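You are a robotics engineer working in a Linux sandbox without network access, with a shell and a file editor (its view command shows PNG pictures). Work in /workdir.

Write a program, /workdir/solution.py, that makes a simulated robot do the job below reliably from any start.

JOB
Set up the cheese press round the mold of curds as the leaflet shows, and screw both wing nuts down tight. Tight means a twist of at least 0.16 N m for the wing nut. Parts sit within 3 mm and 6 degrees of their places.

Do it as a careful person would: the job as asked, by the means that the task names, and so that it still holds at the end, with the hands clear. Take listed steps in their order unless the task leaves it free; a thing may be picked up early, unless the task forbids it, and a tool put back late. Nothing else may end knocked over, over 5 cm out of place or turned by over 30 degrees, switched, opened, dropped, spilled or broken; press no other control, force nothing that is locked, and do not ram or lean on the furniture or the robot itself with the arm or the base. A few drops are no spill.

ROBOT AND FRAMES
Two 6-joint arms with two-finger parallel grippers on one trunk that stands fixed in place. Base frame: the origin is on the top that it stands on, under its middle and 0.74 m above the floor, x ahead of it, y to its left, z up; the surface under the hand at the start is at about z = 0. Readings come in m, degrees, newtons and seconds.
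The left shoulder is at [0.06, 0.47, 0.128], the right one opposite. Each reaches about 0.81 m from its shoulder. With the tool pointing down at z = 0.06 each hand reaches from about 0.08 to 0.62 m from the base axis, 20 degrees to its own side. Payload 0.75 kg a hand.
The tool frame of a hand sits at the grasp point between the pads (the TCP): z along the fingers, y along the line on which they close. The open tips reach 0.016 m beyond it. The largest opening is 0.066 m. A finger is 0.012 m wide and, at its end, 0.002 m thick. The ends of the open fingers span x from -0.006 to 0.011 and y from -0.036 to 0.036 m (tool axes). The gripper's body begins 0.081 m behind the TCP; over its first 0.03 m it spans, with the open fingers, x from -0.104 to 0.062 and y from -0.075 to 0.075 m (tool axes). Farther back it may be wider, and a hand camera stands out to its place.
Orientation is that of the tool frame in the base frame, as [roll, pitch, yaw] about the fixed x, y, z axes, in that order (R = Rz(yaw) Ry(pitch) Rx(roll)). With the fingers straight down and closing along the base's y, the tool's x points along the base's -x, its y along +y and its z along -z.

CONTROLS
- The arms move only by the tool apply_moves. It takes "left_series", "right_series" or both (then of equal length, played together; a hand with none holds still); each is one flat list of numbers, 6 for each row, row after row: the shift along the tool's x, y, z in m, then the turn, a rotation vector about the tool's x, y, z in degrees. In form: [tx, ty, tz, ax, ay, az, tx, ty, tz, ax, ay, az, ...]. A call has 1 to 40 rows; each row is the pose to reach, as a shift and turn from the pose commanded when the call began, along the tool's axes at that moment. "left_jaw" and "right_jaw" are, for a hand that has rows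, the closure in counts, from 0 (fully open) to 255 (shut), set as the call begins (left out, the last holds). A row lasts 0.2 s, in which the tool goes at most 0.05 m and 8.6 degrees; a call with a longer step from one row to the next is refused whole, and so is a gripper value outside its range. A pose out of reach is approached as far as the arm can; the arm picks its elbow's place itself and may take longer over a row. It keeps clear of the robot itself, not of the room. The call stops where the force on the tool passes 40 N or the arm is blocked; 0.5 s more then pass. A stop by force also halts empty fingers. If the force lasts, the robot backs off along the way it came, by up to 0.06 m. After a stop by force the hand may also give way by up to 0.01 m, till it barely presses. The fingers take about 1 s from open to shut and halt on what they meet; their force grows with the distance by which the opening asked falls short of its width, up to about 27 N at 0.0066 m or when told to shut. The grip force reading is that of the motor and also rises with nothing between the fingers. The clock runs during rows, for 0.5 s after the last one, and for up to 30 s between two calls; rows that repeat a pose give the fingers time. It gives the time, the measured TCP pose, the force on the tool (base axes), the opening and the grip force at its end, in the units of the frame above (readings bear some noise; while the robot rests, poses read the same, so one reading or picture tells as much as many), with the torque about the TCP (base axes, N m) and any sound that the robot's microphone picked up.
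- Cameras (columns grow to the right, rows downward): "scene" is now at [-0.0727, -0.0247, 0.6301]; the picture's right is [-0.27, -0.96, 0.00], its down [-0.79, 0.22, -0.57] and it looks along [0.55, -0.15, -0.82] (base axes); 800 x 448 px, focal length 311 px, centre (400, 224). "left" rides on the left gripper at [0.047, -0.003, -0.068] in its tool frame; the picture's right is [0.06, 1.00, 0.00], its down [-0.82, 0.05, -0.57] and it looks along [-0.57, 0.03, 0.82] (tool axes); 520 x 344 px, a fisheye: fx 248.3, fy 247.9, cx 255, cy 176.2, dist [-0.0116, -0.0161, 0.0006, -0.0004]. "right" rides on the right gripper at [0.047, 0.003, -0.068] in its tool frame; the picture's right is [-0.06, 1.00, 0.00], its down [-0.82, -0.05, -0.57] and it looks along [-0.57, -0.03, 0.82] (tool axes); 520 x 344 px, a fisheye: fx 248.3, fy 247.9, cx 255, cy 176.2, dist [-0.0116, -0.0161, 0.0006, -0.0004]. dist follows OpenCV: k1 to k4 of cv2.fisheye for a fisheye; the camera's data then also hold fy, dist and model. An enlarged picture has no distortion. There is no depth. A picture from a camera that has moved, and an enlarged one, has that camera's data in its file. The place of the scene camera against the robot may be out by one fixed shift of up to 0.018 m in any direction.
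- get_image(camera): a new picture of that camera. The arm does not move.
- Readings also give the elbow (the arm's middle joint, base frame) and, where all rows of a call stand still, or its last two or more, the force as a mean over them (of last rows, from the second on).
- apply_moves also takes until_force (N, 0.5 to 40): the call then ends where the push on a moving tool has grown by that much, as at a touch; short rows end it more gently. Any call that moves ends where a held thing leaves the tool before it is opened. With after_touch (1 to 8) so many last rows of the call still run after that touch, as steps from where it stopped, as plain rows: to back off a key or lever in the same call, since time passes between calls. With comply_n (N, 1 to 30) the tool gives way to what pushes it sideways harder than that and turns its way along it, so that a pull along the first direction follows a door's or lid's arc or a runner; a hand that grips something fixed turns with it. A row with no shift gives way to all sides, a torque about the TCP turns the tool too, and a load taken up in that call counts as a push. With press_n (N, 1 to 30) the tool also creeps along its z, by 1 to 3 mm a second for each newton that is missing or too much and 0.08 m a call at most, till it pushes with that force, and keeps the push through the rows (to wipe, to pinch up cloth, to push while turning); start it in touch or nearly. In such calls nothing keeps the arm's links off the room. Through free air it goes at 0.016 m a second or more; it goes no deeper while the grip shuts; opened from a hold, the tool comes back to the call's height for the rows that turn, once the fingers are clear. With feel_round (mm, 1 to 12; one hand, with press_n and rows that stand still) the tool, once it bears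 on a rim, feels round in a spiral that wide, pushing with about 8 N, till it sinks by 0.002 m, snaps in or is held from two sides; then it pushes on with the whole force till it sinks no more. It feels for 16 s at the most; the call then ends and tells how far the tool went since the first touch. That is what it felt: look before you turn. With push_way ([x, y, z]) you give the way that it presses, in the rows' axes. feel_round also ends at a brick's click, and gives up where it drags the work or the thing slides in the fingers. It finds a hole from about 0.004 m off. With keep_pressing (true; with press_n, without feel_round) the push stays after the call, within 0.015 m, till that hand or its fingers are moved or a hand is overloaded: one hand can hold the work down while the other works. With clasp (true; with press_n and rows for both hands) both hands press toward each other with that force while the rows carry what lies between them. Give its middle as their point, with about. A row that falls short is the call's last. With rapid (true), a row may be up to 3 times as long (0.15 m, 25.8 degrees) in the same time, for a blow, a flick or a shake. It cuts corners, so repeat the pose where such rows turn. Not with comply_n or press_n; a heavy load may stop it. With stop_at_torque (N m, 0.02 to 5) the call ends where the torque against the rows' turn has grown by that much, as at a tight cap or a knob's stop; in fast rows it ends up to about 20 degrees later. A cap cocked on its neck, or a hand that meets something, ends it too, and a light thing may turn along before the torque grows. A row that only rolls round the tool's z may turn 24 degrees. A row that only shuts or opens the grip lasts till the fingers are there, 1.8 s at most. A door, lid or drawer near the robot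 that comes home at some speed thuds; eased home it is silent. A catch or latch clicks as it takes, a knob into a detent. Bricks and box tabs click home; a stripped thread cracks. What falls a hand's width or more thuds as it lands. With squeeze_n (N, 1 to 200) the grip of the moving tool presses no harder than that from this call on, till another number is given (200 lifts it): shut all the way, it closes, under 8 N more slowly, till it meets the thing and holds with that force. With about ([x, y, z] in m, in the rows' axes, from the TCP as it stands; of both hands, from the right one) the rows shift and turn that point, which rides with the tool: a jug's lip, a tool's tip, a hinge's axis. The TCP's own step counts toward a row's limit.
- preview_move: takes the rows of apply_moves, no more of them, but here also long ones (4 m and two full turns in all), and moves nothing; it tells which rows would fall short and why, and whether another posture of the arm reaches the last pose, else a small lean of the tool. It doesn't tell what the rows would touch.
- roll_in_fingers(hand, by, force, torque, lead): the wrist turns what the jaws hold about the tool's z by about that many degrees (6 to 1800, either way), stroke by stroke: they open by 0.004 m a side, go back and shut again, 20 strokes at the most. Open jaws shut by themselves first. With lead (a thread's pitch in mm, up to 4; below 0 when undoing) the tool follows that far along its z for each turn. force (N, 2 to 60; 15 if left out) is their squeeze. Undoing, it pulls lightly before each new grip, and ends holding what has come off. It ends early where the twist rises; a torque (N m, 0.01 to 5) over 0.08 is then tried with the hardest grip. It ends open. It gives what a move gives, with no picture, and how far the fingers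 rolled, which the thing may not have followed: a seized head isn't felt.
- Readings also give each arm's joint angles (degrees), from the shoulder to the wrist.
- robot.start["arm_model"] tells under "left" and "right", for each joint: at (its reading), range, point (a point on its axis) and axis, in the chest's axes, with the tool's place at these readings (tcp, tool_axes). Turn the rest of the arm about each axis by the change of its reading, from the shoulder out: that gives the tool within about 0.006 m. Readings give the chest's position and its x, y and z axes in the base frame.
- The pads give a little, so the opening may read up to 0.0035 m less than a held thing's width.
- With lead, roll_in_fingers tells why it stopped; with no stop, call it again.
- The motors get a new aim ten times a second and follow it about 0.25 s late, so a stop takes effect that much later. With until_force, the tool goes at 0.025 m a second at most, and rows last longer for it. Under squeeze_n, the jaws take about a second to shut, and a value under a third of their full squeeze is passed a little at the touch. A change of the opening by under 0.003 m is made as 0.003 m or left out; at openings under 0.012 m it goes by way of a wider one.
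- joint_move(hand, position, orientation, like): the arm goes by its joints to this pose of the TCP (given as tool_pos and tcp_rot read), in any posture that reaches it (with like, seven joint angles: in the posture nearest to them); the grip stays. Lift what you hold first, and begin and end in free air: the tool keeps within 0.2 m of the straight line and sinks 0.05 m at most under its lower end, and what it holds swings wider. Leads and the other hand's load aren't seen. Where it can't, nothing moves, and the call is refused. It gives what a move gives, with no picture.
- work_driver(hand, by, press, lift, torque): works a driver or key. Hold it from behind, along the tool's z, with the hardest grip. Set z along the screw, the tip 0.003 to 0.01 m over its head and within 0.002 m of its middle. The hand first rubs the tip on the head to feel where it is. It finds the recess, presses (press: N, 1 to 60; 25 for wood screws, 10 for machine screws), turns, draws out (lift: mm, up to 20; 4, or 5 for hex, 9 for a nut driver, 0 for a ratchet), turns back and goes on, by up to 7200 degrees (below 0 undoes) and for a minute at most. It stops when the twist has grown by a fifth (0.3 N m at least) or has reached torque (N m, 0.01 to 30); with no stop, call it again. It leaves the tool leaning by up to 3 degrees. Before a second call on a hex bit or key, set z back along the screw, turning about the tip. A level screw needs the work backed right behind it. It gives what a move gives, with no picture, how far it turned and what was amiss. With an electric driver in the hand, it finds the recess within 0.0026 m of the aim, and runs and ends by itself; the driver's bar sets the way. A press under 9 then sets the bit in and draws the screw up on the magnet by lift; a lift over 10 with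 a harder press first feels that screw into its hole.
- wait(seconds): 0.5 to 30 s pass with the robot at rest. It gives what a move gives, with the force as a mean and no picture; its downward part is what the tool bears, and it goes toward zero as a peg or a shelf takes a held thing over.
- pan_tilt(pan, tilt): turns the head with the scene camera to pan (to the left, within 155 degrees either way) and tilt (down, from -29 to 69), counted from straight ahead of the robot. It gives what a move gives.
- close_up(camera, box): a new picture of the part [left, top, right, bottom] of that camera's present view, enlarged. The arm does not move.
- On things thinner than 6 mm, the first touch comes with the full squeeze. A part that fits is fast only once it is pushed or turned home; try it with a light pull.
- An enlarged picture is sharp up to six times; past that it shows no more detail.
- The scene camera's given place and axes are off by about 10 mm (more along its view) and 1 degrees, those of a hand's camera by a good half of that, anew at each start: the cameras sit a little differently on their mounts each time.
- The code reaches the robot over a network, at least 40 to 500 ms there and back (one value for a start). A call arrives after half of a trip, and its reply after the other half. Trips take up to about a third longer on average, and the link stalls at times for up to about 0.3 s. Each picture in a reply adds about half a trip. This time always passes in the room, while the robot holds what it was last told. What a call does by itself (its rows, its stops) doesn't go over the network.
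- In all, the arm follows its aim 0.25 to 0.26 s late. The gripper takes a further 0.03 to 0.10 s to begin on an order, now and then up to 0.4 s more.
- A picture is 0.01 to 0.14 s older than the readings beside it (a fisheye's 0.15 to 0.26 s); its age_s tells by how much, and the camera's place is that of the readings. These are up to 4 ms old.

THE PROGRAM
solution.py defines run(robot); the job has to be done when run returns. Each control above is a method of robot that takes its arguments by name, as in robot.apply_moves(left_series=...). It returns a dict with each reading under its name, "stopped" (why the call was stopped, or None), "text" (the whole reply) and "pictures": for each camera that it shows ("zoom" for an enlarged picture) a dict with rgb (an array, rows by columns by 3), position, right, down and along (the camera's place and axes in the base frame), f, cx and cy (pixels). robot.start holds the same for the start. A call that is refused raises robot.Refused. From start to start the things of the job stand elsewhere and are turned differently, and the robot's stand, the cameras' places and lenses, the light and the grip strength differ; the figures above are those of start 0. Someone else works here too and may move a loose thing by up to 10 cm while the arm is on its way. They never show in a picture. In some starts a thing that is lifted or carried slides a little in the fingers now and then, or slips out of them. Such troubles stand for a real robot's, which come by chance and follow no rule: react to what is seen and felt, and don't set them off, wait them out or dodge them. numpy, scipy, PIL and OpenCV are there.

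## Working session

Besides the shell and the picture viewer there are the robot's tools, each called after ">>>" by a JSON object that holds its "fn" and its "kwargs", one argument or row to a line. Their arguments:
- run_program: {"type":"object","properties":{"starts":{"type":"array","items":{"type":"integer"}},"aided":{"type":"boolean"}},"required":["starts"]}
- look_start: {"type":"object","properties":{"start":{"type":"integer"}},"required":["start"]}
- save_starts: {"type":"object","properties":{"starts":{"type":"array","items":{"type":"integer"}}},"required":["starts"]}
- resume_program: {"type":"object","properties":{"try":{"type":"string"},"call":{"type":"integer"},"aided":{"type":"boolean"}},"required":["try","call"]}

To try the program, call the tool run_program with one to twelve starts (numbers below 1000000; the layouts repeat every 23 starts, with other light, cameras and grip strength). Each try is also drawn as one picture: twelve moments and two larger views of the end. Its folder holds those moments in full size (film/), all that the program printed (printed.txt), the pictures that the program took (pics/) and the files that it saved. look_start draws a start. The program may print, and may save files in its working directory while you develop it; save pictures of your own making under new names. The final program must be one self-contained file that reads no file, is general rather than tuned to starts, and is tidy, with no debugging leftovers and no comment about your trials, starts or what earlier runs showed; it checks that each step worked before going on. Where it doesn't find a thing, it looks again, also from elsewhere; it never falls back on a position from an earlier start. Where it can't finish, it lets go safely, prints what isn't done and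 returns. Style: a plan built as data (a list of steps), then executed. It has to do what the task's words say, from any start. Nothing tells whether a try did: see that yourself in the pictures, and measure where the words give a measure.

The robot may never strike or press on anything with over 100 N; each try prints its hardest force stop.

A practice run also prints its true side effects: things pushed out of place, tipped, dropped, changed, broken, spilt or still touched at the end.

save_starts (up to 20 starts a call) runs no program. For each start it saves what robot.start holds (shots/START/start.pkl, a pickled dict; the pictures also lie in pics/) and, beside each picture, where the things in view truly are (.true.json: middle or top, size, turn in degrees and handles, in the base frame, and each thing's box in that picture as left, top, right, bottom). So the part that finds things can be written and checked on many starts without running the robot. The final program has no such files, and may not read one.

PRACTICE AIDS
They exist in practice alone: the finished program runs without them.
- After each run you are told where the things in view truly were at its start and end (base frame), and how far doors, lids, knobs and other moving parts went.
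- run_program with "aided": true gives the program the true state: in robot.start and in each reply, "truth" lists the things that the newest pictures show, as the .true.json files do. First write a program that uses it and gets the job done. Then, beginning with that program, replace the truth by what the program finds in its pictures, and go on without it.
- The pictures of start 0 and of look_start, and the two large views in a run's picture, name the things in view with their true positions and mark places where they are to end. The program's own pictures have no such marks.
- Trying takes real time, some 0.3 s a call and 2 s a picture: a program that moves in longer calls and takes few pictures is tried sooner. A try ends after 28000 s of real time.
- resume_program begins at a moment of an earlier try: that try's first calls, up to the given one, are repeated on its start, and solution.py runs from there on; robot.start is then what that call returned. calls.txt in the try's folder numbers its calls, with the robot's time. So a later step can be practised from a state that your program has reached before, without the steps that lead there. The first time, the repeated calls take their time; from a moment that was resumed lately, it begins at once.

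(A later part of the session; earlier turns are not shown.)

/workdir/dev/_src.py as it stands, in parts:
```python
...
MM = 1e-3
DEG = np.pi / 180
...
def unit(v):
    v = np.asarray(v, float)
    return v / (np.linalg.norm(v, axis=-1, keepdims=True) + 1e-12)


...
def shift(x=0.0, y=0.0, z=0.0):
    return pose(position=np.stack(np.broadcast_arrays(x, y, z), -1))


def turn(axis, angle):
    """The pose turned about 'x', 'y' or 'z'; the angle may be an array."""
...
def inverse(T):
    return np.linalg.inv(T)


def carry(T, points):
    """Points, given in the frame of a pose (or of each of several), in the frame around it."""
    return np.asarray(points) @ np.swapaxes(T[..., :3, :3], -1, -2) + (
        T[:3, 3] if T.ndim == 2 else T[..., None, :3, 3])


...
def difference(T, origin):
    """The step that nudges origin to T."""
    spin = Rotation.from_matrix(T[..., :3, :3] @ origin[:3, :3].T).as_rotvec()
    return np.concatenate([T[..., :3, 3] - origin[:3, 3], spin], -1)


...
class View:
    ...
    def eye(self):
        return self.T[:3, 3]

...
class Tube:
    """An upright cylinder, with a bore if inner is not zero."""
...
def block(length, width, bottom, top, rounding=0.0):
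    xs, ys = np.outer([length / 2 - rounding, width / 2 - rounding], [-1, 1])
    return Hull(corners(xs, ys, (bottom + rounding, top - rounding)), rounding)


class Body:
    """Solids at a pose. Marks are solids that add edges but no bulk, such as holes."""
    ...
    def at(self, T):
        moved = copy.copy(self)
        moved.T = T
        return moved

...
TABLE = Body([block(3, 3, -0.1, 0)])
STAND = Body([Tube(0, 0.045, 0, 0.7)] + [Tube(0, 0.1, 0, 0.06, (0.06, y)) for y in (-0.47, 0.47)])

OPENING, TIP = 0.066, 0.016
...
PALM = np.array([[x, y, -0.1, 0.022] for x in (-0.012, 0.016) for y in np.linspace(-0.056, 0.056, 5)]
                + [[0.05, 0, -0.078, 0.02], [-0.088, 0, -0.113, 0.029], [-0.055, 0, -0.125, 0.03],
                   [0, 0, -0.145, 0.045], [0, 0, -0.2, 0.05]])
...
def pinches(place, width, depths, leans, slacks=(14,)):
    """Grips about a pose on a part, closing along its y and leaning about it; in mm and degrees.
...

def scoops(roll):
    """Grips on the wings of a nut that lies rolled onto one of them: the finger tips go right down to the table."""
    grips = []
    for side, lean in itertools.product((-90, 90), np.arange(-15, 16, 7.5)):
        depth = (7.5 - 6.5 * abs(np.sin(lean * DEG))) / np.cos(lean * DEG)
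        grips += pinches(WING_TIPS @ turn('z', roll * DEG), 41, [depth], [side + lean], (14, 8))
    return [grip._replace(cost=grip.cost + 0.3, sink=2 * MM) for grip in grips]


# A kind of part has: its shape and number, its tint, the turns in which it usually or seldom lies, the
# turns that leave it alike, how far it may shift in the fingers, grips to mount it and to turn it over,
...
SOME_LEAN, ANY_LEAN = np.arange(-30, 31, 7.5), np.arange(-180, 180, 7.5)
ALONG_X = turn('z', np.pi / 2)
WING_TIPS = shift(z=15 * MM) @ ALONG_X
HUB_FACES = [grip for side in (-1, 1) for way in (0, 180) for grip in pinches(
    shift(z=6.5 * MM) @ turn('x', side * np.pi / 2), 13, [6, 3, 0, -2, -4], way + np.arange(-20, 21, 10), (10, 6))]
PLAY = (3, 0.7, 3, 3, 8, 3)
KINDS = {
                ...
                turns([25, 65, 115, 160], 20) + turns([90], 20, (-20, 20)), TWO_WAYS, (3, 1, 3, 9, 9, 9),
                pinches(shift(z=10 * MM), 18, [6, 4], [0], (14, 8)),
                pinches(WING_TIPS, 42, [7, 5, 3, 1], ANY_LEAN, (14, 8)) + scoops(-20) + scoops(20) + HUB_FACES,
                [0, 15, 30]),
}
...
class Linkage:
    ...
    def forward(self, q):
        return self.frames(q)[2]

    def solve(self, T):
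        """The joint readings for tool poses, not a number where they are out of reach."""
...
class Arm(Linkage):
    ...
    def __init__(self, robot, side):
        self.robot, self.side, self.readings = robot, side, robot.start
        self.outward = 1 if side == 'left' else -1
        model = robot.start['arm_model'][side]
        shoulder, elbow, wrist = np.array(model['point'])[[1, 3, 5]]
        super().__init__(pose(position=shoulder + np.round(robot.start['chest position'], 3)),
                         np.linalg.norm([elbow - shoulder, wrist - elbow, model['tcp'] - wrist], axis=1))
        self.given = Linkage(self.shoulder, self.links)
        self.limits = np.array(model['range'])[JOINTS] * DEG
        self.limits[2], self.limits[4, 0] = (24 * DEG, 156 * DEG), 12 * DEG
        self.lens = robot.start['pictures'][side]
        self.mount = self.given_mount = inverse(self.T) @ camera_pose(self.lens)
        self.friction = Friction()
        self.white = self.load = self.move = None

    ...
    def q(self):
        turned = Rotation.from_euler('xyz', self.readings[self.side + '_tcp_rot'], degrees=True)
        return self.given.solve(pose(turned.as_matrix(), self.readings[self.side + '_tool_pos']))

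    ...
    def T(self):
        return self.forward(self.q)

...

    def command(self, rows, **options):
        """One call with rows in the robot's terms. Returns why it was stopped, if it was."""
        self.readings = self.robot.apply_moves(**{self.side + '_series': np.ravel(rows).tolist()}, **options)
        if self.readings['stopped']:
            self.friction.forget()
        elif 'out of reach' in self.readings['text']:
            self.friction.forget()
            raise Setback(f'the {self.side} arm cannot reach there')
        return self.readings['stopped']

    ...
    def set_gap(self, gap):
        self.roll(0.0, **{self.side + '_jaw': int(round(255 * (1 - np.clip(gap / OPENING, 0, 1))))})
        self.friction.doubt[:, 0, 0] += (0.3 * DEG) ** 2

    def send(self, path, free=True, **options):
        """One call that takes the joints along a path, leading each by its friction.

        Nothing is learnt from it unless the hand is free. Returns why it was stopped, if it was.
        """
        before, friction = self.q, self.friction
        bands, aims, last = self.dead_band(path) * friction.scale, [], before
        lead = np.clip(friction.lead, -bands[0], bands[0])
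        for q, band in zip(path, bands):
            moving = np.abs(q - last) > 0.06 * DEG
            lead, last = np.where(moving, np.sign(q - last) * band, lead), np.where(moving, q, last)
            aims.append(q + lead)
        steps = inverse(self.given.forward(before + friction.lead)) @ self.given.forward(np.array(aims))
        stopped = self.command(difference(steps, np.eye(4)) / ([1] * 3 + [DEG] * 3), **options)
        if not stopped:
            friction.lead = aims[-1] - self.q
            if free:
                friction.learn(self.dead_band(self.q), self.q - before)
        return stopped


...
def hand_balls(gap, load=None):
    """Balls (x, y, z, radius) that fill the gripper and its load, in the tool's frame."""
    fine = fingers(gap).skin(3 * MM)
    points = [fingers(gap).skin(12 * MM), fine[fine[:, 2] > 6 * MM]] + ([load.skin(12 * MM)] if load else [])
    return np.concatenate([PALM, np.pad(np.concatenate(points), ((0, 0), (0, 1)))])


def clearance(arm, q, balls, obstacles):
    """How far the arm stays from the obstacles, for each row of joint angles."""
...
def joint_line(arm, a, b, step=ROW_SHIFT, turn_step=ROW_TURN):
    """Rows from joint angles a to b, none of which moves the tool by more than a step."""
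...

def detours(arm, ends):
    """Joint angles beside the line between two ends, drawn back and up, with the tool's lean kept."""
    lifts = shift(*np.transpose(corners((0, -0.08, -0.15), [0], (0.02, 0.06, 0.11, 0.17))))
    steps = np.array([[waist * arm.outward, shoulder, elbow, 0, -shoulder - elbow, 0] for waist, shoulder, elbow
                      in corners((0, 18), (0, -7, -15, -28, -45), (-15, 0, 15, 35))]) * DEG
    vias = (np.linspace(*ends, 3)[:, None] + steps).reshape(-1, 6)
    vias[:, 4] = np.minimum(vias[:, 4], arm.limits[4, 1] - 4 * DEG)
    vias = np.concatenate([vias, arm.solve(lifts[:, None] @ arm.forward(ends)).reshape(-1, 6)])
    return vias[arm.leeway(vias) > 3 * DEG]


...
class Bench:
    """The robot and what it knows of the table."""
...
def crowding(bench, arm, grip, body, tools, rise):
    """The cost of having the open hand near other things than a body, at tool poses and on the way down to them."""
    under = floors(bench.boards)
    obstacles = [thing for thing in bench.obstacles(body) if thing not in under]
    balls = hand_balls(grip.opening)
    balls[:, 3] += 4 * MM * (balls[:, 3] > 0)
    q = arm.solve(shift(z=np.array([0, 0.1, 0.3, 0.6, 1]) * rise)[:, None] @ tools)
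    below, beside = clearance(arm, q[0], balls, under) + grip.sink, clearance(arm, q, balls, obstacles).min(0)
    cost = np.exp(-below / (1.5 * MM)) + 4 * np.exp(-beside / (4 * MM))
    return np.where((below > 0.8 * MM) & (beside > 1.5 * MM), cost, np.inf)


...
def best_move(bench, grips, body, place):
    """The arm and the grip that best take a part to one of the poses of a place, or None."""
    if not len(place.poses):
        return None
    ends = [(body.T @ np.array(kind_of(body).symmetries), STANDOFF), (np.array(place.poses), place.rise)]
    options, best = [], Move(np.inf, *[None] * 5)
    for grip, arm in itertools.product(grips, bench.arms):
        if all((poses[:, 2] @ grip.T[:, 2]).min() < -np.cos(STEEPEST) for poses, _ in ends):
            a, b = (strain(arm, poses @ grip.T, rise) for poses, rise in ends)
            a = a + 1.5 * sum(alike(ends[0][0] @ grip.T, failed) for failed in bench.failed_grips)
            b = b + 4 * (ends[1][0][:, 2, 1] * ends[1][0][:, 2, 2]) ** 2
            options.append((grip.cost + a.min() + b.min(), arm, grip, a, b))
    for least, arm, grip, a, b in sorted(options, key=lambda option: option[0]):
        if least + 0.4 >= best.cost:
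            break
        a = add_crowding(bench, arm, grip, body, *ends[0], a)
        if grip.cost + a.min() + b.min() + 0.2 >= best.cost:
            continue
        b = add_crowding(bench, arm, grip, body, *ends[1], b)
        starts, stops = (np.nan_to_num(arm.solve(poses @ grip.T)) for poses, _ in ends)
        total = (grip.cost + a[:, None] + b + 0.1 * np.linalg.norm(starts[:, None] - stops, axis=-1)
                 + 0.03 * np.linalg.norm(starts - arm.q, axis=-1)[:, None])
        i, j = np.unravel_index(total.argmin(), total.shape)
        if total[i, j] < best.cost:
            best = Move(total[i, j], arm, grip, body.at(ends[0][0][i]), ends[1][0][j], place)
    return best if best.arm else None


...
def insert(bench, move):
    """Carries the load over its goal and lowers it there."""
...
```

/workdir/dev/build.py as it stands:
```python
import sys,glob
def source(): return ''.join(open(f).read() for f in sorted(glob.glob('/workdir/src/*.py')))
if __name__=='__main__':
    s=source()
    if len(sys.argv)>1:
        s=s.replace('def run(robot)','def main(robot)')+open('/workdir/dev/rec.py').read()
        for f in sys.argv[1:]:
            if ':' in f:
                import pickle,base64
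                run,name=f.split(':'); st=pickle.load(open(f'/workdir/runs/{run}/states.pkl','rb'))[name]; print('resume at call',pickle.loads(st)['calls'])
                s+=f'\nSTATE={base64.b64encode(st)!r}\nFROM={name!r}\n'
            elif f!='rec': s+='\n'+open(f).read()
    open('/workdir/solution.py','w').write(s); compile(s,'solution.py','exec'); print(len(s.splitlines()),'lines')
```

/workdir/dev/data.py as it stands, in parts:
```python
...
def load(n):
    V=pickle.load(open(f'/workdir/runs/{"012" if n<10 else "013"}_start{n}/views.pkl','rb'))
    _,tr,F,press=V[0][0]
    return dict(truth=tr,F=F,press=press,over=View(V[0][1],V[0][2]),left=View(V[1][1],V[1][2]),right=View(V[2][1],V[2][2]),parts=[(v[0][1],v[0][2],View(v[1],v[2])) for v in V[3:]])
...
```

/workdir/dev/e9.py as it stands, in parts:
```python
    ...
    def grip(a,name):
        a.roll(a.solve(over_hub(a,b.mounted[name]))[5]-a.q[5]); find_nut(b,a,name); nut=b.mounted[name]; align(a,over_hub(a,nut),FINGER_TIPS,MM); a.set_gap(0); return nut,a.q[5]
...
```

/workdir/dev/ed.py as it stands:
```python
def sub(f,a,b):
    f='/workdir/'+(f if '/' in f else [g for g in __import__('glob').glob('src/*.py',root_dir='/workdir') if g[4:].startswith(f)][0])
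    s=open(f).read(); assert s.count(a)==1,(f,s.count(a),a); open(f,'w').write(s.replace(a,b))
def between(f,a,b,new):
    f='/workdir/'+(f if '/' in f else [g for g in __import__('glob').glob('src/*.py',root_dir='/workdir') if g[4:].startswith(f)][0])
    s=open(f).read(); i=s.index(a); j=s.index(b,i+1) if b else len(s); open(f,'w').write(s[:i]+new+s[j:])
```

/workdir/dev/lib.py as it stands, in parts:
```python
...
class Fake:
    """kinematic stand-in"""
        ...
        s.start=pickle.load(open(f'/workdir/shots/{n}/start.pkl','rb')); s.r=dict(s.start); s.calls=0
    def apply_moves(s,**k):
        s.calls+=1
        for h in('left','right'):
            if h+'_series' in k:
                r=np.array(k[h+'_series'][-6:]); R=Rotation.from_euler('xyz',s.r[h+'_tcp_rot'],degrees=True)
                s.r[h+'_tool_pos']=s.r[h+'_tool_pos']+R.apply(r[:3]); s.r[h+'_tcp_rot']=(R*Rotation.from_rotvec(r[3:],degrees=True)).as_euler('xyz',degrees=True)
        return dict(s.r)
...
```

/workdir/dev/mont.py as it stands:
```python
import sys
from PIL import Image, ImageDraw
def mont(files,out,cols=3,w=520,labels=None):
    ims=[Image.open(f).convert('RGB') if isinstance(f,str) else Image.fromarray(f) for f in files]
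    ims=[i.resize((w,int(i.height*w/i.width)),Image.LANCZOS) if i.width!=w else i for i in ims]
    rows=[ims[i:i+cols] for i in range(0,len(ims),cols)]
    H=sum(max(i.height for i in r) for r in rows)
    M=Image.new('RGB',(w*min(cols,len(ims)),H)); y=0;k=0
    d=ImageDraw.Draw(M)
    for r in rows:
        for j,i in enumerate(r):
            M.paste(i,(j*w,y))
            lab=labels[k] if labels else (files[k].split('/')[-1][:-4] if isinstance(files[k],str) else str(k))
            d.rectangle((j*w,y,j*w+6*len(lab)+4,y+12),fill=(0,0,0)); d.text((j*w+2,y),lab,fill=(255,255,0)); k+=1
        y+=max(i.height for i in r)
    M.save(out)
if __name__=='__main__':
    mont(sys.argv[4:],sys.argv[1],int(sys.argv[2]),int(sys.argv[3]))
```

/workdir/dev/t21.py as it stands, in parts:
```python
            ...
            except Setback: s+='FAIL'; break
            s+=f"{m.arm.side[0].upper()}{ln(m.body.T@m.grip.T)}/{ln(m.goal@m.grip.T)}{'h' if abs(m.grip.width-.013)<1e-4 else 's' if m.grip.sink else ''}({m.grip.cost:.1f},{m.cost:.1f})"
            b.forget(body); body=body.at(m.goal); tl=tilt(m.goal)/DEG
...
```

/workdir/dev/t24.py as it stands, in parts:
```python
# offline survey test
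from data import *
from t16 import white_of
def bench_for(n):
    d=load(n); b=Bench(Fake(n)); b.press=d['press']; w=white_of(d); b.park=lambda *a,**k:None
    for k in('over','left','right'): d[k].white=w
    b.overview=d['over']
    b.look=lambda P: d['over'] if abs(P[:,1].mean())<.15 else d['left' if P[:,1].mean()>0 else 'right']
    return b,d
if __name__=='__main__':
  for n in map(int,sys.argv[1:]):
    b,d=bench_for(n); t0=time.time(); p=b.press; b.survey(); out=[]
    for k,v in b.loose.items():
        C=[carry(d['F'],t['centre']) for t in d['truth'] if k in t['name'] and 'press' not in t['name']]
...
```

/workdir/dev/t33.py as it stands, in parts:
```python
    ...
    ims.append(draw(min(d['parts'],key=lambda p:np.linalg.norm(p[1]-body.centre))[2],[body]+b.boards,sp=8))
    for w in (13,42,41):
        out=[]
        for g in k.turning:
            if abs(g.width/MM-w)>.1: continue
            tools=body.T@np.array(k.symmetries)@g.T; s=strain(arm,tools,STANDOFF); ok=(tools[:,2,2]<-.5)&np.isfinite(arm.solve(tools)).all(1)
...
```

```bash
cd /workdir; cat > dev/t37.py <<'E'
from lib import *
S=pickle.load(open('/tmp/S.pkl','rb')); arm=Bench(Fake(4)).arms[1]
B={g:hand_balls(g) for g in(.056,.036,.02)}
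P=[(carry(s[1],B[s[0]][:,:3])-[.06,-.47,0],B[s[0]][:,3]) for s in S]
def cl(x):
    out=[];w=[]
    for p,r in P:
        d=np.linalg.norm(np.stack([np.maximum(p[:,0]-x[0],0),np.maximum(abs(p[:,1])-x[1],0),np.maximum(p[:,2]-x[2],0)],1),axis=1)-x[3]-r
        out.append(d.min()); w.append(d.argmin())
    return np.array(out),np.array(w)
z=np.array([s[3] for s in S]); R=np.array([s[2] for s in S])
for x0 in ([.034,.025,.04,.075],[.06,.05,.06,.05]):
  f=least_squares(lambda x:cl(x)[0],x0,loss='soft_l1',f_scale=.003,bounds=([0,0,-.02,0],[.12,.12,.2,.12])); print((f.x*1000).round(1),np.percentile(f.fun/MM,[0,5,25,50,75,95,100]))
  w=cl(f.x)[1]
  for name,m in (('palm',w<len(PALM)),('fing',w>=len(PALM)),('low',z<.03),('high',z>.03),('low,r<.14',(z<.03)&(R<.14))): print(name,m.sum(),np.percentile(f.fun[m]/MM,[0,5,25,50,75,95,100]))
  for i in range(len(PALM)):
    if (w==i).any(): print(i,PALM[i]*1000,(w==i).sum(),np.percentile(f.fun[w==i]/MM,[0,25,50,75,100]))
E
cd dev; python3 t37.py
```

```text
[47.6 34.6 46.4 63. ] [-25.13 -11.98  -4.88   0.09   4.61  12.02  32.01]
palm 104 [-25.13 -16.43  -8.6   -4.67   3.87  12.05  32.01]
fing 423 [-20.51  -9.42  -4.05   0.7    4.67  11.98  26.26]
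low 370 [-25.13 -11.51  -5.23  -1.04   3.5   11.69  32.01]
high 157 [-18.42 -12.66  -3.31   2.43   5.41  12.61  21.71]
low,r<.14 120 [-25.13 -15.17  -9.06  -4.95  -1.12   6.25  11.46]
0 [ -12.  -56. -100.   22.] 11 [-4.76  2.75  5.12  7.84 12.06]
4 [ -12.   56. -100.   22.] 6 [-2.24  6.06 10.53 18.12 32.01]
5 [  16.  -56. -100.   22.] 7 [-18.68 -11.1   -2.84   8.58  14.97]
9 [  16.   56. -100.   22.] 9 [-5.56 -2.02  2.11 10.19 20.73]
10 [ 50.   0. -78.  20.] 50 [-25.13 -10.84  -6.48  -4.68   5.66]
11 [ -88.    0. -113.   29.] 21 [-20.42  -5.47  -3.49   4.58  11.22]
[47.6 34.6 46.5 62.9] [-25.16 -11.98  -4.87   0.09   4.58  12.02  32.  ]
palm 104 [-25.16 -16.46  -8.61  -4.67   3.86  12.03  32.  ]
fing 423 [-20.49  -9.41  -4.05   0.71   4.66  11.98  26.26]
low 370 [-25.16 -11.49  -5.23  -1.04   3.51  11.69  32.  ]
high 157 [-18.45 -12.68  -3.3    2.43   5.4   12.61  21.71]
low,r<.14 120 [-25.16 -15.2   -9.05  -4.94  -1.11   6.25  11.47]
0 [ -12.  -56. -100.   22.] 11 [-4.76  2.73  5.11  7.83 12.05]
4 [ -12.   56. -100.   22.] 6 [-2.26  6.05 10.51 18.11 32.  ]
5 [  16.  -56. -100.   22.] 7 [-18.66 -11.11  -2.84   8.56  14.96]
9 [  16.   56. -100.   22.] 9 [-5.59 -2.05  2.09 10.17 20.72]
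10 [ 50.   0. -78.  20.] 50 [-25.16 -10.85  -6.49  -4.69   5.64]
11 [ -88.    0. -113.   29.] 21 [-20.45  -5.5   -3.52   4.55  11.19]
```

```bash
cd /workdir; python3 - <<'E'
import sys; sys.path.insert(0,'dev')
from ed import *
sub('d_arm','(24 * DEG, 156 * DEG)','(24 * DEG, 174 * DEG)')
E
cd dev; ls /tmp/sv*; (python3 t33.py 0 2 3 8 10 16 > /tmp/o1.txt 2>&1 &) ; python3 t21.py 0 2 3 8 10 16; cat /tmp/o1.txt
```

```text
/tmp/sv0.pkl
/tmp/sv1.pkl
/tmp/sv10.pkl
/tmp/sv11.pkl
/tmp/sv12.pkl
/tmp/sv13.pkl
/tmp/sv14.pkl
/tmp/sv15.pkl
/tmp/sv16.pkl
/tmp/sv17.pkl
/tmp/sv18.pkl
/tmp/sv19.pkl
/tmp/sv2.pkl
/tmp/sv3.pkl
/tmp/sv4.pkl
/tmp/sv5.pkl
/tmp/sv6.pkl
/tmp/sv7.pkl
/tmp/sv8.pkl
/tmp/sv9.pkl
0 nut:R31/30(0.6,3.0)@14,7t30 R0/0(0.0,0.5) | nut:R10/10h(1.0,1.5)@30,-37t90 R15/47s(0.3,3.0)@13,-8t30 L0/0(0.0,0.4) 6 s
2 nut:R22/37(0.2,2.7)@37,-29t30 R0/0(0.0,0.4) | nut:FAIL 10 s
3 col:R29/30(0.2,3.2)@14,-4t30 L0/0(0.4,1.4) | nut:R24/37(0.4,2.8)@29,-36t30 R0/0(0.0,0.5) | nut:R14/0(1.2,3.4)@30,-37t90 R15/47s(0.3,3.1)@13,-8t30 L0/0(0.0,0.3) 11 s
8 nut:R7/10h(0.3,0.9)@14,0t90 L10/10h(0.3,0.7)@38,30t90 L15/47s(0.3,3.2)@13,4t30 R0/0(0.0,0.4) | nut:R8/10h(0.3,1.1)@14,0t90 L10/10h(0.3,0.7)@38,30t90 L15/47s(0.3,2.9)@26,26t30 L0/0(0.0,0.4) 13 s
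10 nut:R23/37(0.4,2.9)@37,-29t30 R0/0(0.0,0.4) | nut:R0/20h(0.3,1.2)@30,-37t90 R15/47s(0.3,3.2)@13,-8t30 L0/0(0.0,0.3) 7 s
16 pus:R22/7(0.4,1.2)@14,8t90 L31/50(0.0,3.1)@13,8t10 R7/7(0.0,0.4) | nut:R16/45(0.4,3.3)@36,-41t30 R0/0(0.0,0.4) | nut:R8/7(1.2,3.2)@30,-37t90 R15/47s(0.3,3.1)@13,-8t30 L0/0(0.0,0.3) 9 s
0 [ 188.09 -340.41    9.02] 88 roll -20 top az -29
   13 below 4.8 beside 10.7 STAND lean 20 open 19 gc 1.4 strain 0.5 q [ 40. -34. 165.  11.  31. 151.]
   13 below 4.8 beside 10.7 STAND lean 20 open 19 gc 1.4 strain 0.5 q [ 40. -34. 165.  11.  31. 151.]
   42 below -1.2 beside 5.3 STAND lean 20 open 50 gc 1.2 strain 0.5 q [  36.  -32.  164.   14.   29. -125.]
   42 below -1.3 beside 1.6 STAND lean 20 open 50 gc 1.2 strain 0.5 q [ 36. -32. 164.  14.  29.  55.]
   41 below -1.9 beside 27.1 PEGS lean 2 open 49 gc 0.9 strain 0.0 q [ 46. -16. 152.  -2.  44.  77.]
   41 below -1.9 beside 25.8 PEGS lean 6 open 49 gc 0.9 strain 0.0 q [ 38. -14. 150.   8.  46.  62.]
2 [ 282.92 -111.07   11.02] 78 roll -1 top az -88
   13 below -3.8 beside -8.5 BAR lean 24 open 23 gc 0.0 strain 0.3 q [ 69.  26.  99. -27.  61. -99.]
   13 below -2.0 beside -8.5 BAR lean 24 open 19 gc 0.4 strain 0.3 q [ 69.  26.  99. -27.  61. -99.]
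   42 below -1.5 beside 2.0 BAR lean 18 open 50 gc 1.2 strain 0.2 q [ 52.  14. 114.  18.  38. 128.]
   42 below -1.5 beside 2.0 BAR lean 18 open 56 gc 0.6 strain 0.2 q [ 52.  14. 114.  18.  38. 128.]
   41 below -2.1 beside 6.7 BAR lean 20 open 49 gc 0.9 strain 0.3 q [ 65.  17. 113. -25.  41. -12.]
   41 below -2.3 beside 5.9 BAR lean 20 open 49 gc 0.9 strain 0.7 q [ 65.  17. 113. -25.  41. 168.]
3 [ 164.25 -405.64    8.86] 89 roll 14 top az 53
   13 below 7.0 beside -6.2 STAND lean 6 open 19 gc 1.4 strain 0.1 q [  26.  -28.  158.    7.   52. -123.]
   13 below 7.0 beside -6.2 STAND lean 6 open 19 gc 1.4 strain 0.1 q [  26.  -28.  158.    7.   52. -123.]
   42 below 1.2 beside 6.5 STAND lean 14 open 50 gc 1.2 strain 0.6 q [  57.  -28.  161.  -19.   49. -163.]
   42 below 0.5 beside 12.7 STAND lean 16 open 50 gc 1.2 strain 0.6 q [  57.  -21.  156.  -17.   53. -165.]
   41 below 1.0 beside 4.1 STAND lean 15 open 49 gc 0.9 strain 0.1 q [ 35. -12. 150.   1.  57. -20.]
   41 below 0.8 beside 4.2 STAND lean 15 open 55 gc 0.3 strain 0.1 q [ 35. -12. 150.   1.  57. -20.]
8 [ 169.62 -371.      8.97] 93 roll 17 top az 51
   13 below 10.6 beside 13.9 STAND lean 18 open 19 gc 1.4 strain 0.2 q [ 64. -24. 158. -20.  55. -65.]
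   13 below 10.6 beside 13.9 STAND lean 18 open 19 gc 1.4 strain 0.2 q [ 64. -24. 158. -20.  55. -65.]
   42 below -0.5 beside 16.5 STAND lean 18 open 50 gc 1.2 strain 0.2 q [ 63. -21. 157. -21.  53.  25.]
   42 below -0.6 beside 42.5 STAND lean 18 open 50 gc 1.2 strain 0.2 q [  63.  -21.  157.  -21.   53. -155.]
   41 below -2.1 beside 23.9 STAND lean 11 open 55 gc 0.3 strain 0.1 q [ 38. -15. 152.   0.  54. -13.]
   41 below -2.2 beside 33.7 STAND lean 18 open 49 gc 0.9 strain 0.2 q [ 40.  -8. 147.  -1.  60. -11.]
10 [ 162.01 -376.18    8.94] 90 roll 20 top az 132
   13 below 7.0 beside 14.5 STAND lean 0 open 19 gc 1.4 strain 0.0 q [ 35. -28. 158.   0.  50.  -8.]
   13 below 7.0 beside 14.5 STAND lean 0 open 19 gc 1.4 strain 0.0 q [ 35. -28. 158.   0.  50.  -8.]
   42 below -5.8 beside -14.9 STAND lean 48 open 50 gc 1.2 strain inf q [ 100.   -1.  159.  -40.   64. -171.]
   42 below -4.1 beside -15.0 STAND lean 36 open 50 gc 1.2 strain 1.1 q [ 94. -20. 165. -41.  57.  -3.]
   41 below -1.1 beside -3.3 STAND lean 15 open 49 gc 0.9 strain 0.2 q [ 60. -23. 159. -19.  50. -59.]
   41 below -0.1 beside -3.5 STAND lean 15 open 49 gc 0.9 strain 0.2 q [ 17. -21. 158.  18.  51.  53.]
16 [ 160.55 -401.35    9.03] 89 roll -2 top az 27
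   13 below 10.7 beside -5.9 STAND lean 18 open 19 gc 1.4 strain 0.2 q [ 65. -21. 156. -18.  57. -41.]
   13 below 10.7 beside -5.9 STAND lean 18 open 19 gc 1.4 strain 0.2 q [ 65. -21. 156. -18.  57. -41.]
   42 below 1.9 beside 6.2 STAND lean 7 open 50 gc 1.2 strain 0.0 q [ 35. -21. 155.   3.  53.   6.]
   42 below 1.3 beside 12.5 STAND lean 14 open 50 gc 1.2 strain 0.1 q [ 34. -14. 150.   4.  58.   4.]
   41 below -4.3 beside 10.7 STAND lean 23 open 49 gc 0.9 strain 0.3 q [ 53.  -7. 148. -11.  61.  36.]
   41 below -4.3 beside 4.9 STAND lean 20 open 49 gc 0.9 strain 0.2 q [ 57. -12. 152. -15.  57.  41.]
```

View /tmp/m.png

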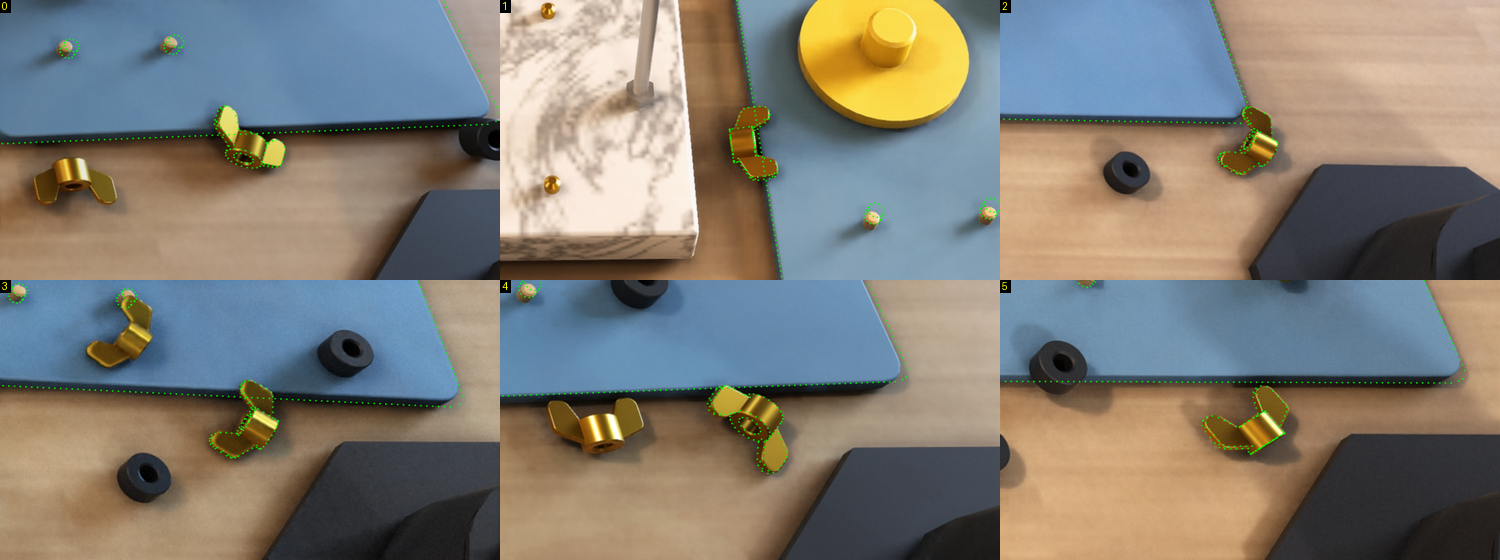

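```bash
cd /workdir; cat > dev/t37.py <<'E'
from lib import *
S=pickle.load(open('/tmp/S.pkl','rb')); arm=Bench(Fake(4)).arms[1]
z=np.array([s[3] for s in S]); R=np.array([s[2] for s in S]); G=np.array([s[0] for s in S])
dirs=np.array([[np.cos(a*DEG)*np.cos(e*DEG),np.sin(a*DEG)*np.cos(e*DEG),np.sin(e*DEG)] for e in (0,30,60) for a in (-45,-22,0,22,45,68,90)]+[[0,0,1]])
for fixed in (None,.066,.04,0.):
  B={g:hand_balls(g if fixed is None else fixed) for g in(.056,.036,.02)}
  H=[(carry(s[1],B[s[0]][:,:3])-[.06,-.47,0])@dirs.T-B[s[0]][:,3:] for s in S]
  def cl(x):
    d=[(h-x).max(1) for h in H]
    return np.array([a.min() for a in d]),np.array([a.argmin() for a in d])
  f=least_squares(lambda x:cl(x)[0],.11+0.02*dirs[:,2],loss='soft_l1',f_scale=.003,max_nfev=30); print(fixed,(f.x*1000).round(),np.percentile(f.fun/MM,[0,5,25,50,75,95,100]))
  w=cl(f.x)[1]
  for name,m in (('palm',w<len(PALM)),('fing',w>=len(PALM)),('56',G==.056),('36',G==.036),('20',G==.02),('low,r<.14',(z<.03)&(R<.14))): print('  ',name,m.sum(),np.percentile(f.fun[m]/MM,[0,5,25,50,75,95,100]))
D=pickle.load(open('/workdir/runs/027_start4/prev.pkl','rb'))
for d in D[:3]: print(d[-1])
E
cd dev; python3 t37.py; cat ../runs/027_start4/printed.txt
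```

```text
None [113. 116. 109. 116. 125. 105. 250. 154. 179. 143. 153. 162. 132. 126. 681. 385. 121. 119. 129. 123. 132. 270.] [-18.74  -9.27  -3.54  -0.1    3.44  10.47  18.47]
   palm 82 [-16.99 -14.45  -8.85  -5.33   1.68  11.36  15.56]
   fing 445 [-18.74  -7.32  -2.8    0.41   3.56  10.05  18.47]
   56 176 [-16.32  -9.1   -3.53  -0.2    3.21  10.64  18.47]
   36 177 [-18.74 -10.98  -3.45   0.5    3.94  10.54  15.56]
   20 174 [-16.99  -8.73  -3.82  -0.5    3.07   9.56  17.49]
   low,r<.14 120 [-18.74 -11.68  -6.24  -3.26  -0.56   3.84   9.55]
0.066 [112. 122. 102. 109. 108. 101.  94. 173. 149. 151. 132. 132. 126. 134. 197. 132. 116. 123. 117. 130. 166. 270.] [-16.44 -12.46  -4.89   0.08   4.24  13.24  20.74]
   palm 84 [-10.86  -9.26  -3.48   0.61   3.78  16.31  20.74]
   fing 443 [-16.44 -12.91  -5.32   0.02   4.25  12.62  19.54]
   56 176 [-10.86  -4.08   0.04   3.27   5.43  13.83  20.74]
   36 177 [-15.28  -9.4   -5.37  -1.32   2.58  14.61  20.55]
   20 174 [-16.44 -14.62  -9.99  -3.72   2.57   9.5   19.21]
   low,r<.14 120 [-16.44 -14.74  -8.87  -2.08   1.61   5.64  16.54]
0.04 [114. 117. 107. 115. 115. 107.  98. 171. 195. 138. 151. 171. 135. 169. 130. 142. 130. 117. 129. 121. 129. 130.] [-17.75  -9.86  -4.35  -0.07   5.14  13.72  23.71]
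   palm 87 [-15.72 -13.36  -7.24  -3.85   1.26  13.28  16.28]
   fing 440 [-17.75  -9.15  -3.6    0.57   5.25  14.04  23.71]
   56 176 [-14.36  -7.29  -1.23   5.2    9.21  15.06  23.71]
   36 177 [-17.75  -9.65  -3.11   0.21   3.81  13.07  17.47]
   20 174 [-15.58 -11.16  -7.46  -4.28  -0.06   5.08  16.74]
   low,r<.14 120 [-17.75 -12.4   -7.57  -3.75  -1.45   4.    12.13]
0.0 [109. 126. 121. 123. 140. 137. 102. 187. 171. 139. 149. 166. 146. 145. 142. 144. 139. 125. 124. 131. 143. 130.] [-29.15 -16.96  -6.58   0.23   6.34  16.15  24.48]
   palm 133 [-29.15 -19.11 -11.59  -1.67   3.66  11.67  24.48]
   fing 394 [-24.42 -14.61  -5.03   0.61   7.64  16.82  24.07]
   56 176 [-24.42 -16.84  -3.88   5.16  11.7   19.83  24.48]
   36 177 [-20.53 -17.31  -5.5    1.36   5.56  12.35  22.12]
   20 174 [-29.15 -16.17  -7.99  -3.53   1.39   7.62  24.07]
   low,r<.14 120 [-21.51 -19.23 -11.87  -6.34  -0.87   9.23  20.5 ]
right hand would fall short: row 7, 8 (row 7: joint 6 at its end (1 is at the shoulder); short by 0.003 m and 18.0 degrees; another posture of the arm reaches the last pose)
right hand would fall short: row 7 (row 7: the arm would meet the robot's body; short by 0.097 m and 0.0 degrees; no clear posture reaches the last pose from here)
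right hand would fall short: row 7, 8, 9 (row 7: joint 6 at its end (1 is at the shoulder); short by 0.006 m and 46.0 degrees; no clear posture reaches the last pose from here)
clock: 195.3
left_tool_pos: [0.2883, -0.0017, 0.2227]
left_tcp_rot: [179.0, -0.5, 179.7]
left_ft_force: [0.7, 0.3, -0.8]
left_ft_torque: [0.01, 0.0, 0.01]
left_finger_gap: 0.066
left_gripper_force: 0.0
left_joint angles: [64.1, 45.8, 0.0, 19.0, 0.0, 116.3, 63.8]
left_elbow: [0.172, 0.2389, 0.2949]
right_tool_pos: [0.1891, -0.4692, 0.0601]
right_tcp_rot: [179.7, 0.6, -179.7]
right_ft_force: [4.2, -1.9, -0.3]
right_ft_torque: [0.0, -0.12, 0.0]
right_finger_gap: 0.02
right_gripper_force: 0.0
right_joint angles: [-0.2, -37.9, 0.0, 156.1, 0.3, 61.3, -0.7]
right_elbow: [-0.0771, -0.47, 0.401]
right hand out of reach, approached as far as the arm can: row 5 (row 5: the arm would meet the robot's body; short by 0.012 m and 0.0 degrees)
right joints allow a turn about the tool's z of: [0.0, 0.0]
chest position: [0.0001, 0.0, 0.128]
chest axes: [[1.0, 0.0, 0.0], [0.0, 1.0, 0.0], [0.0, 0.0, 1.0]]
head pan, tilt: [8.3, 61.8] None
Traceback (most recent call last):
  File "solution.py", line 1776, in run
    main(rec)
    ~~~~^^^^^
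  File "solution.py", line 1801, in main
    try: slide(arm,shift(.16,-.47,.06)@turn('y',np.pi))
         ~~~~~^^^^^^^^^^^^^^^^^^^^^^^^^^^^^^^^^^^^^^^^^
  File "solution.py", line 761, in slide
    stopped = arm.send(path[[*range(rows), -1]], **options)
  File "solution.py", line 656, in send
    stopped = self.command(difference(steps, np.eye(4)) / ([1] * 3 + [DEG] * 3), **options)
  File "solution.py", line 626, in command
    raise Setback(f'the {self.side} arm cannot reach there')
<run_path>.Setback: the right arm cannot reach there
```

```bash
cd /workdir; python3 - <<'E'
import sys; sys.path.insert(0,'dev')
from ed import *
sub('c_things',"""STAND = Body([Tube(0, 0.045, 0, 0.7)] + [Tube(0, 0.1, 0, 0.06, (0.06, y)) for y in (-0.47, 0.47)])
""","""STAND = Body([Tube(0, 0.045, 0, 0.7)] + [Tube(0, radius, 0, top, (0.06, y)) for y in (-0.47, 0.47)
                                         for radius, top in ((0.095, 0.02), (0.07, 0.08))])
FOOT_ZONE = Body([block(0.22, 0.195, -0.25, -0.02, 0.063)])
""")
between('c_zkinds','def scoops(roll)','# A kind of part','''def scoops(place, width, height):
    """Grips on the wings of a lying nut, that are some height over the table: the finger tips go right down to it."""
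    grips = []
    for side, lean in itertools.product((-90, 90), np.arange(-15, 16, 7.5)):
        depth = (height - 1.4 - 6.5 * abs(np.sin(lean * DEG))) / np.cos(lean * DEG)
        grips += pinches(place, width, [depth], [side + lean], (14, 8))
    return [grip._replace(sink=2 * MM) for grip in dearer(grips, 0.3)]


def dearer(grips, cost):
    return [grip._replace(cost=grip.cost + cost) for grip in grips]


''')
sub('c_zkinds',"""PLAY = (3""","""ONE_WING = [grip for side in (-1, 1) for grip in pinches(
    shift(side * 17 * MM, 0, 15.5 * MM) @ turn('y', side * 32 * DEG) @ ALONG_X, 13, [5, 3, 1],
    [face + lean for face in (-90, 90) for lean in range(-40, 41, 10)], (10, 6))]
WING_GRIPS = (pinches(WING_TIPS, 42, [7, 5, 3, 1], ANY_LEAN, (14, 8)) + dearer(scoops(WING_TIPS, 42, 2.5), 0.7)
              + [grip for roll in (-20, 20) for grip in scoops(WING_TIPS @ turn('z', roll * DEG), 41, 8.9)])
PLAY = (3""")
sub('c_zkinds',"""                pinches(shift(z=10 * MM), 18, [6, 4], [0], (14, 8)),
                pinches(WING_TIPS, 42, [7, 5, 3, 1], ANY_LEAN, (14, 8)) + scoops(-20) + scoops(20) + HUB_FACES,
                [0, 15, 30]),""","""                pinches(shift(z=10 * MM), 18, [6, 4], [0], (14, 8)),
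                WING_GRIPS + HUB_FACES + dearer(ONE_WING, 1), [0, 15, 30]),""")
sub('d_arm',"""    def command(self, rows, **options):""","""    def rows(self, aims):
        \"\"\"The rows, in the robot's terms, that command the joints to some aims.\"\"\"
        steps = inverse(self.given.forward(self.q + self.friction.lead)) @ self.given.forward(np.array(aims))
        return difference(steps, np.eye(4)) / ([1] * 3 + [DEG] * 3)

    def command(self, rows, **options):""")
sub('d_arm',"""        steps = inverse(self.given.forward(before + friction.lead)) @ self.given.forward(np.array(aims))
        stopped = self.command(difference(steps, np.eye(4)) / ([1] * 3 + [DEG] * 3), **options)
""","""        stopped = self.command(self.rows(aims), **options)
""")
sub('e_motion',"""def detours(arm, ends):""","""def foot_room(arm, q, balls):
    \"\"\"About how far the hand stays from the zone round the arm's foot that the robot keeps it out of.\"\"\"
    return clearance(arm.given, q, balls, [FOOT_ZONE.at(arm.given.shoulder)])


def admitted(arm, T, gap):
    \"\"\"Whether the robot lets the hand, opened to a gap, come down to a pose near the arm's foot.\"\"\"
    if foot_room(arm, arm.solve(T), hand_balls(gap)) > 0.02:
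        return True
    if abs(arm.gap - gap) > 3 * MM:
        arm.set_gap(gap)
    way = arm.solve(shift(*3 * MM * unit((arm.shoulder - T)[:2, 3]), [0.04, 0]) @ T)
    rows = arm.rows([*joint_line(arm, arm.q, way[0], 0.1, 20 * DEG), way[1]])
    return "robot's body" not in arm.robot.preview_move(**{arm.side + '_series': rows.ravel().tolist()})['text']


def detours(arm, ends):""")
sub('i_handle',"""    cost = np.exp(-below / (1.5 * MM)) + 4 * np.exp(-beside / (4 * MM))
    return np.where((below > 0.8 * MM) & (beside > 1.5 * MM), cost, np.inf)""","""    foot = foot_room(arm, q[0], balls)
    cost = np.exp(-below / (1.5 * MM)) + 4 * np.exp(-beside / (4 * MM)) + 0.5 * np.exp(-foot / (10 * MM))
    return np.where((below > 0.8 * MM) & (beside > 1.5 * MM) & (foot > -18 * MM), cost, np.inf)""")
sub('i_handle',"""        if total[i, j] < best.cost:
""","""        if total[i, j] < best.cost and admitted(arm, ends[0][0][i] @ grip.T, grip.opening):
""")
sub('dev/lib.py',"""    def apply_moves(s,**k):""","""    def preview_move(s,**k): s.previews=getattr(s,'previews',0)+1; return dict(text='')
    def apply_moves(s,**k):""")
sub('dev/t21.py',"""{'h' if abs(m.grip.width-.013)<1e-4 else""","""{('w' if abs(m.grip.T[0,3])>.009 else 'h') if abs(m.grip.width-.013)<1e-4 else""")
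E
cd dev; (python3 t21.py 0 1 2 3 4 5 6 7 8 9 > /tmp/o1.txt 2>&1 &) ; python3 t21.py 10 11 12 13 14 15 16 17 18 19; sleep 15; cat /tmp/o1.txt
```

```text
10 nut:R23/37(0.4,2.9)@37,-29t30 R0/0(0.0,0.4) | nut:R19/44w(1.2,5.0)@14,-8t30 L0/0(0.0,0.5) 8 s
11 nut:R7/7(0.4,0.9)@30,-37t0 R0/0(0.0,0.4) | nut:R16/45(0.4,3.0)@13,-8t30 L0/0(0.0,0.4) 6 s
12 col:R32/37(0.0,2.8)@30,-37t30 R0/0(0.4,1.5) | col:R8/8(0.2,1.3)@14,-8t0 L0/0(0.4,1.4) | nut:R31/30(0.4,3.1)@29,-36t30 R0/0(0.0,0.4) | nut:R18/47s(0.3,3.7)@13,-8t30 L0/0(0.0,0.4) 18 s
13 nut:R15/47s(0.3,3.2)@37,-40t30 R0/0(0.0,0.4) | nut:R16/45(0.2,3.3)@13,-8t30 L0/0(0.0,0.3) 9 s
14 nut:R38/15(0.6,2.2)@14,0t90 L19/44w(1.0,3.6)@14,8t30 R0/0(0.0,0.4) | nut:R46/0h(0.6,2.4)@14,4t90 L15/47s(0.3,2.9)@26,26t30 L0/0(0.0,0.4) 8 s
15 nut:R17/47s(0.3,3.1)@37,-40t30 R0/0(0.0,0.4) | nut:R24/37(0.4,3.1)@14,-8t30 L0/0(0.0,0.5) 6 s
16 pus:R22/7(0.4,1.2)@14,8t90 L31/50(0.0,3.1)@13,8t10 R7/7(0.0,0.4) | nut:R16/45(0.4,3.7)@36,-41t30 R0/0(0.0,0.4) | nut:R9/52w(1.0,4.9)@13,-8t30 L0/0(0.0,0.3) 10 s
17 pus:R31/50(0.0,2.7)@13,-8t10 L0/0(0.0,0.2) | col:R15/15(0.2,1.1)@14,0t15 L0/0(0.4,1.4) | nut:R23/37(0.4,2.8)@29,-36t30 R0/0(0.0,0.5) | nut:R23/37(0.4,3.0)@14,0t30 L0/0(0.0,1.7) 10 s
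18 col:R0/0(0.2,0.6)@14,-4t0 L0/0(0.4,1.4) | nut:R25/45s(1.6,4.8)@37,-29t30 R0/0(0.0,0.4) | nut:R1/0(0.0,0.5)@14,-4t0 L0/0(0.0,0.4) 11 s
19 pus:R39/42(0.4,3.6)@14,-4t10 L0/0(0.0,0.2) | col:R0/0(0.2,0.8)@14,-4t0 L0/0(0.4,1.4) | nut:R14/23(0.2,1.3)@37,-30t15 R0/0(0.0,0.4) | nut:R21/44w(1.4,4.7)@14,-4t30 L0/0(0.0,0.4) 13 s
0 nut:R31/30(0.6,3.0)@14,7t30 R0/0(0.0,0.5) | nut:R2/20h(1.0,1.7)@30,-37t90 R15/47s(0.3,3.0)@13,-8t30 L0/0(0.0,0.4) 8 s
1 nut:R20/44w(1.2,3.9)@38,-30t30 R0/0(0.0,0.4) | nut:R13/45(0.4,3.9)@13,-8t30 L0/0(0.0,0.3) 9 s
2 nut:R22/37(0.4,2.7)@37,-29t30 R0/0(0.0,0.4) | nut:FAIL 13 s
3 col:R29/30(0.2,3.2)@14,-4t30 L0/0(0.4,1.4) | nut:R24/37(0.4,2.8)@14,-13t30 R0/0(0.0,0.4) | nut:R20/45s(1.0,4.7)@13,-8t30 L0/0(0.0,0.3) 12 s
4 nut:R16/47s(0.3,3.2)@37,-41t30 R0/0(0.0,0.4) | nut:R16/47s(0.3,3.4)@13,-8t30 L0/0(0.0,0.3) 6 s
5 pus:R37/42(0.0,2.5)@38,-29t10 R0/0(0.0,0.3) | nut:R18/45(0.4,3.1)@37,-41t30 R0/0(0.0,0.4) | nut:R24/37w(1.0,4.0)@13,-8t30 L0/0(0.0,0.5) 9 s
6 nut:R16/45s(1.0,3.6)@36,-40t30 R0/0(0.0,0.4) | nut:R31/37w(1.2,3.9)@14,-8t30 L0/0(0.0,0.6) 8 s
7 col:R0/0(0.2,0.6)@14,-4t0 L0/0(0.4,1.4) | nut:R11/52w(1.0,4.3)@30,-37t30 R0/0(0.0,0.5) | nut:R16/45s(1.0,4.4)@13,-8t30 L0/0(0.0,0.3) 10 s
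8 nut:R26/37w(1.0,4.4)@36,-40t30 R0/0(0.0,0.4) | nut:R25/45s(1.6,5.0)@13,-8t30 L0/0(0.0,0.3) 11 s
9 col:R24/37(0.2,2.7)@13,-8t30 L0/0(0.4,1.4) | nut:R28/30(0.4,2.6)@36,-40t30 R0/0(0.0,0.4) | nut:R16/45(0.4,3.6)@13,-8t30 L0/0(0.0,0.3) 11 s
```

```bash
cd /workdir/dev; sed -i 's/for w in (13,42,41):/for w in (13,13.01,42,41):/; s/if abs(g.width\/MM-w)>.1: continue/if abs(g.width\/MM-w)>.1 or (w==13.01)!=(w<14 and abs(g.T[0,3])>.009): continue/; s/out\[:2\]/out[:4]/' t33.py; python3 t33.py 2
```

```text
2 [ 282.92 -111.07   11.02] 78 roll -1 top az -88
   13 below -3.8 beside -8.5 BAR lean 24 open 23 gc 0.0 strain 0.3 q [ 69.  26.  99. -27.  61. -99.]
   13 below -2.0 beside -8.5 BAR lean 24 open 19 gc 0.4 strain 0.3 q [ 69.  26.  99. -27.  61. -99.]
   13 below -3.8 beside -8.5 BAR lean 24 open 23 gc 0.0 strain 0.3 q [ 69.  26.  99. -27.  61. -99.]
   13 below -2.0 beside -8.5 BAR lean 24 open 19 gc 0.4 strain 0.3 q [ 69.  26.  99. -27.  61. -99.]
   13.01 below 0.1 beside 1.8 BAR lean 21 open 23 gc 1.4 strain 0.3 q [45. 24. 99. 24. 60. 91.]
   13.01 below -0.1 beside 1.8 BAR lean 21 open 19 gc 1.8 strain 0.3 q [45. 24. 99. 24. 60. 91.]
   13.01 below -0.1 beside 2.2 BAR lean 21 open 23 gc 1.4 strain 0.7 q [  63.   11.  121.  -16.   29. -164.]
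   13.01 below -0.3 beside 2.2 BAR lean 21 open 19 gc 1.8 strain 0.7 q [  63.   11.  121.  -16.   29. -164.]
   42 below -1.5 beside 2.0 BAR lean 18 open 50 gc 1.2 strain 0.2 q [ 52.  14. 114.  18.  38. 128.]
   42 below -1.5 beside 2.0 BAR lean 18 open 56 gc 0.6 strain 0.2 q [ 52.  14. 114.  18.  38. 128.]
   42 below -1.8 beside 15.7 BAR lean 26 open 56 gc 0.6 strain 0.4 q [ 49.  13. 120.  33.  31. 113.]
   42 below -1.8 beside 24.0 PEGS lean 41 open 50 gc 1.0 strain 1.1 q [ 44.  13. 128.  76.  29.  67.]
   41 below -2.1 beside 6.7 BAR lean 20 open 49 gc 0.9 strain 0.3 q [ 65.  17. 113. -25.  41. -12.]
   41 below -2.3 beside 5.9 BAR lean 20 open 49 gc 0.9 strain 0.7 q [ 65.  17. 113. -25.  41. 168.]
   41 below -2.4 beside 5.9 BAR lean 20 open 55 gc 0.3 strain 0.7 q [ 65.  17. 113. -25.  41. 168.]
   41 below -2.5 beside 6.7 BAR lean 20 open 55 gc 0.3 strain 0.3 q [ 65.  17. 113. -25.  41. -12.]
```

```bash
cd /workdir/dev; sed -i 's/out\[:4\]/[o for o in out if "gc 1.0" in o[1] or "gc 1.6" in o[1]][:8]/' t33.py; python3 t33.py 2 | grep -v '^   13'; sed -i 's/for o in \[o for o in out if .*\[:8\]:/for o in out[:3]:/' t33.py; tail -3 t33.py
```

```text
2 [ 282.92 -111.07   11.02] 78 roll -1 top az -88
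   42 below -1.8 beside 24.0 PEGS lean 41 open 50 gc 1.0 strain 1.1 q [ 44.  13. 128.  76.  29.  67.]
   42 below -2.1 beside 14.8 BAR lean 26 open 50 gc 1.0 strain 0.4 q [ 49.  13. 119.  33.  31. 112.]
   42 below -2.2 beside 28.4 BAR lean 33 open 50 gc 1.0 strain 0.7 q [ 46.  13. 124.  53.  28.  91.]
   42 below -2.7 beside 1.3 BAR lean 18 open 50 gc 1.0 strain 0.2 q [ 52.  15. 114.  18.  37. 128.]
   42 below -3.4 beside 3.2 NUT lean 33 open 50 gc 1.0 strain 0.7 q [ 46.  13. 124.  53.  28. -89.]
   42 below -3.4 beside 11.9 PEGS lean 41 open 50 gc 1.0 strain 1.1 q [  44.   13.  128.   76.   29. -113.]
   42 below -3.7 beside 5.3 PEGS lean 48 open 50 gc 1.0 strain 1.5 q [  41.   15.  131.   94.   35. -133.]
   42 below -2.2 beside -11.8 BAR lean 11 open 50 gc 1.0 strain 0.1 q [ 54.  17. 109.   8.  45. 138.]
        out.sort(reverse=True)
        for o in out[:3]: print('  ',w,o[1])
mont(ims,'/tmp/m.png',3,500)
```

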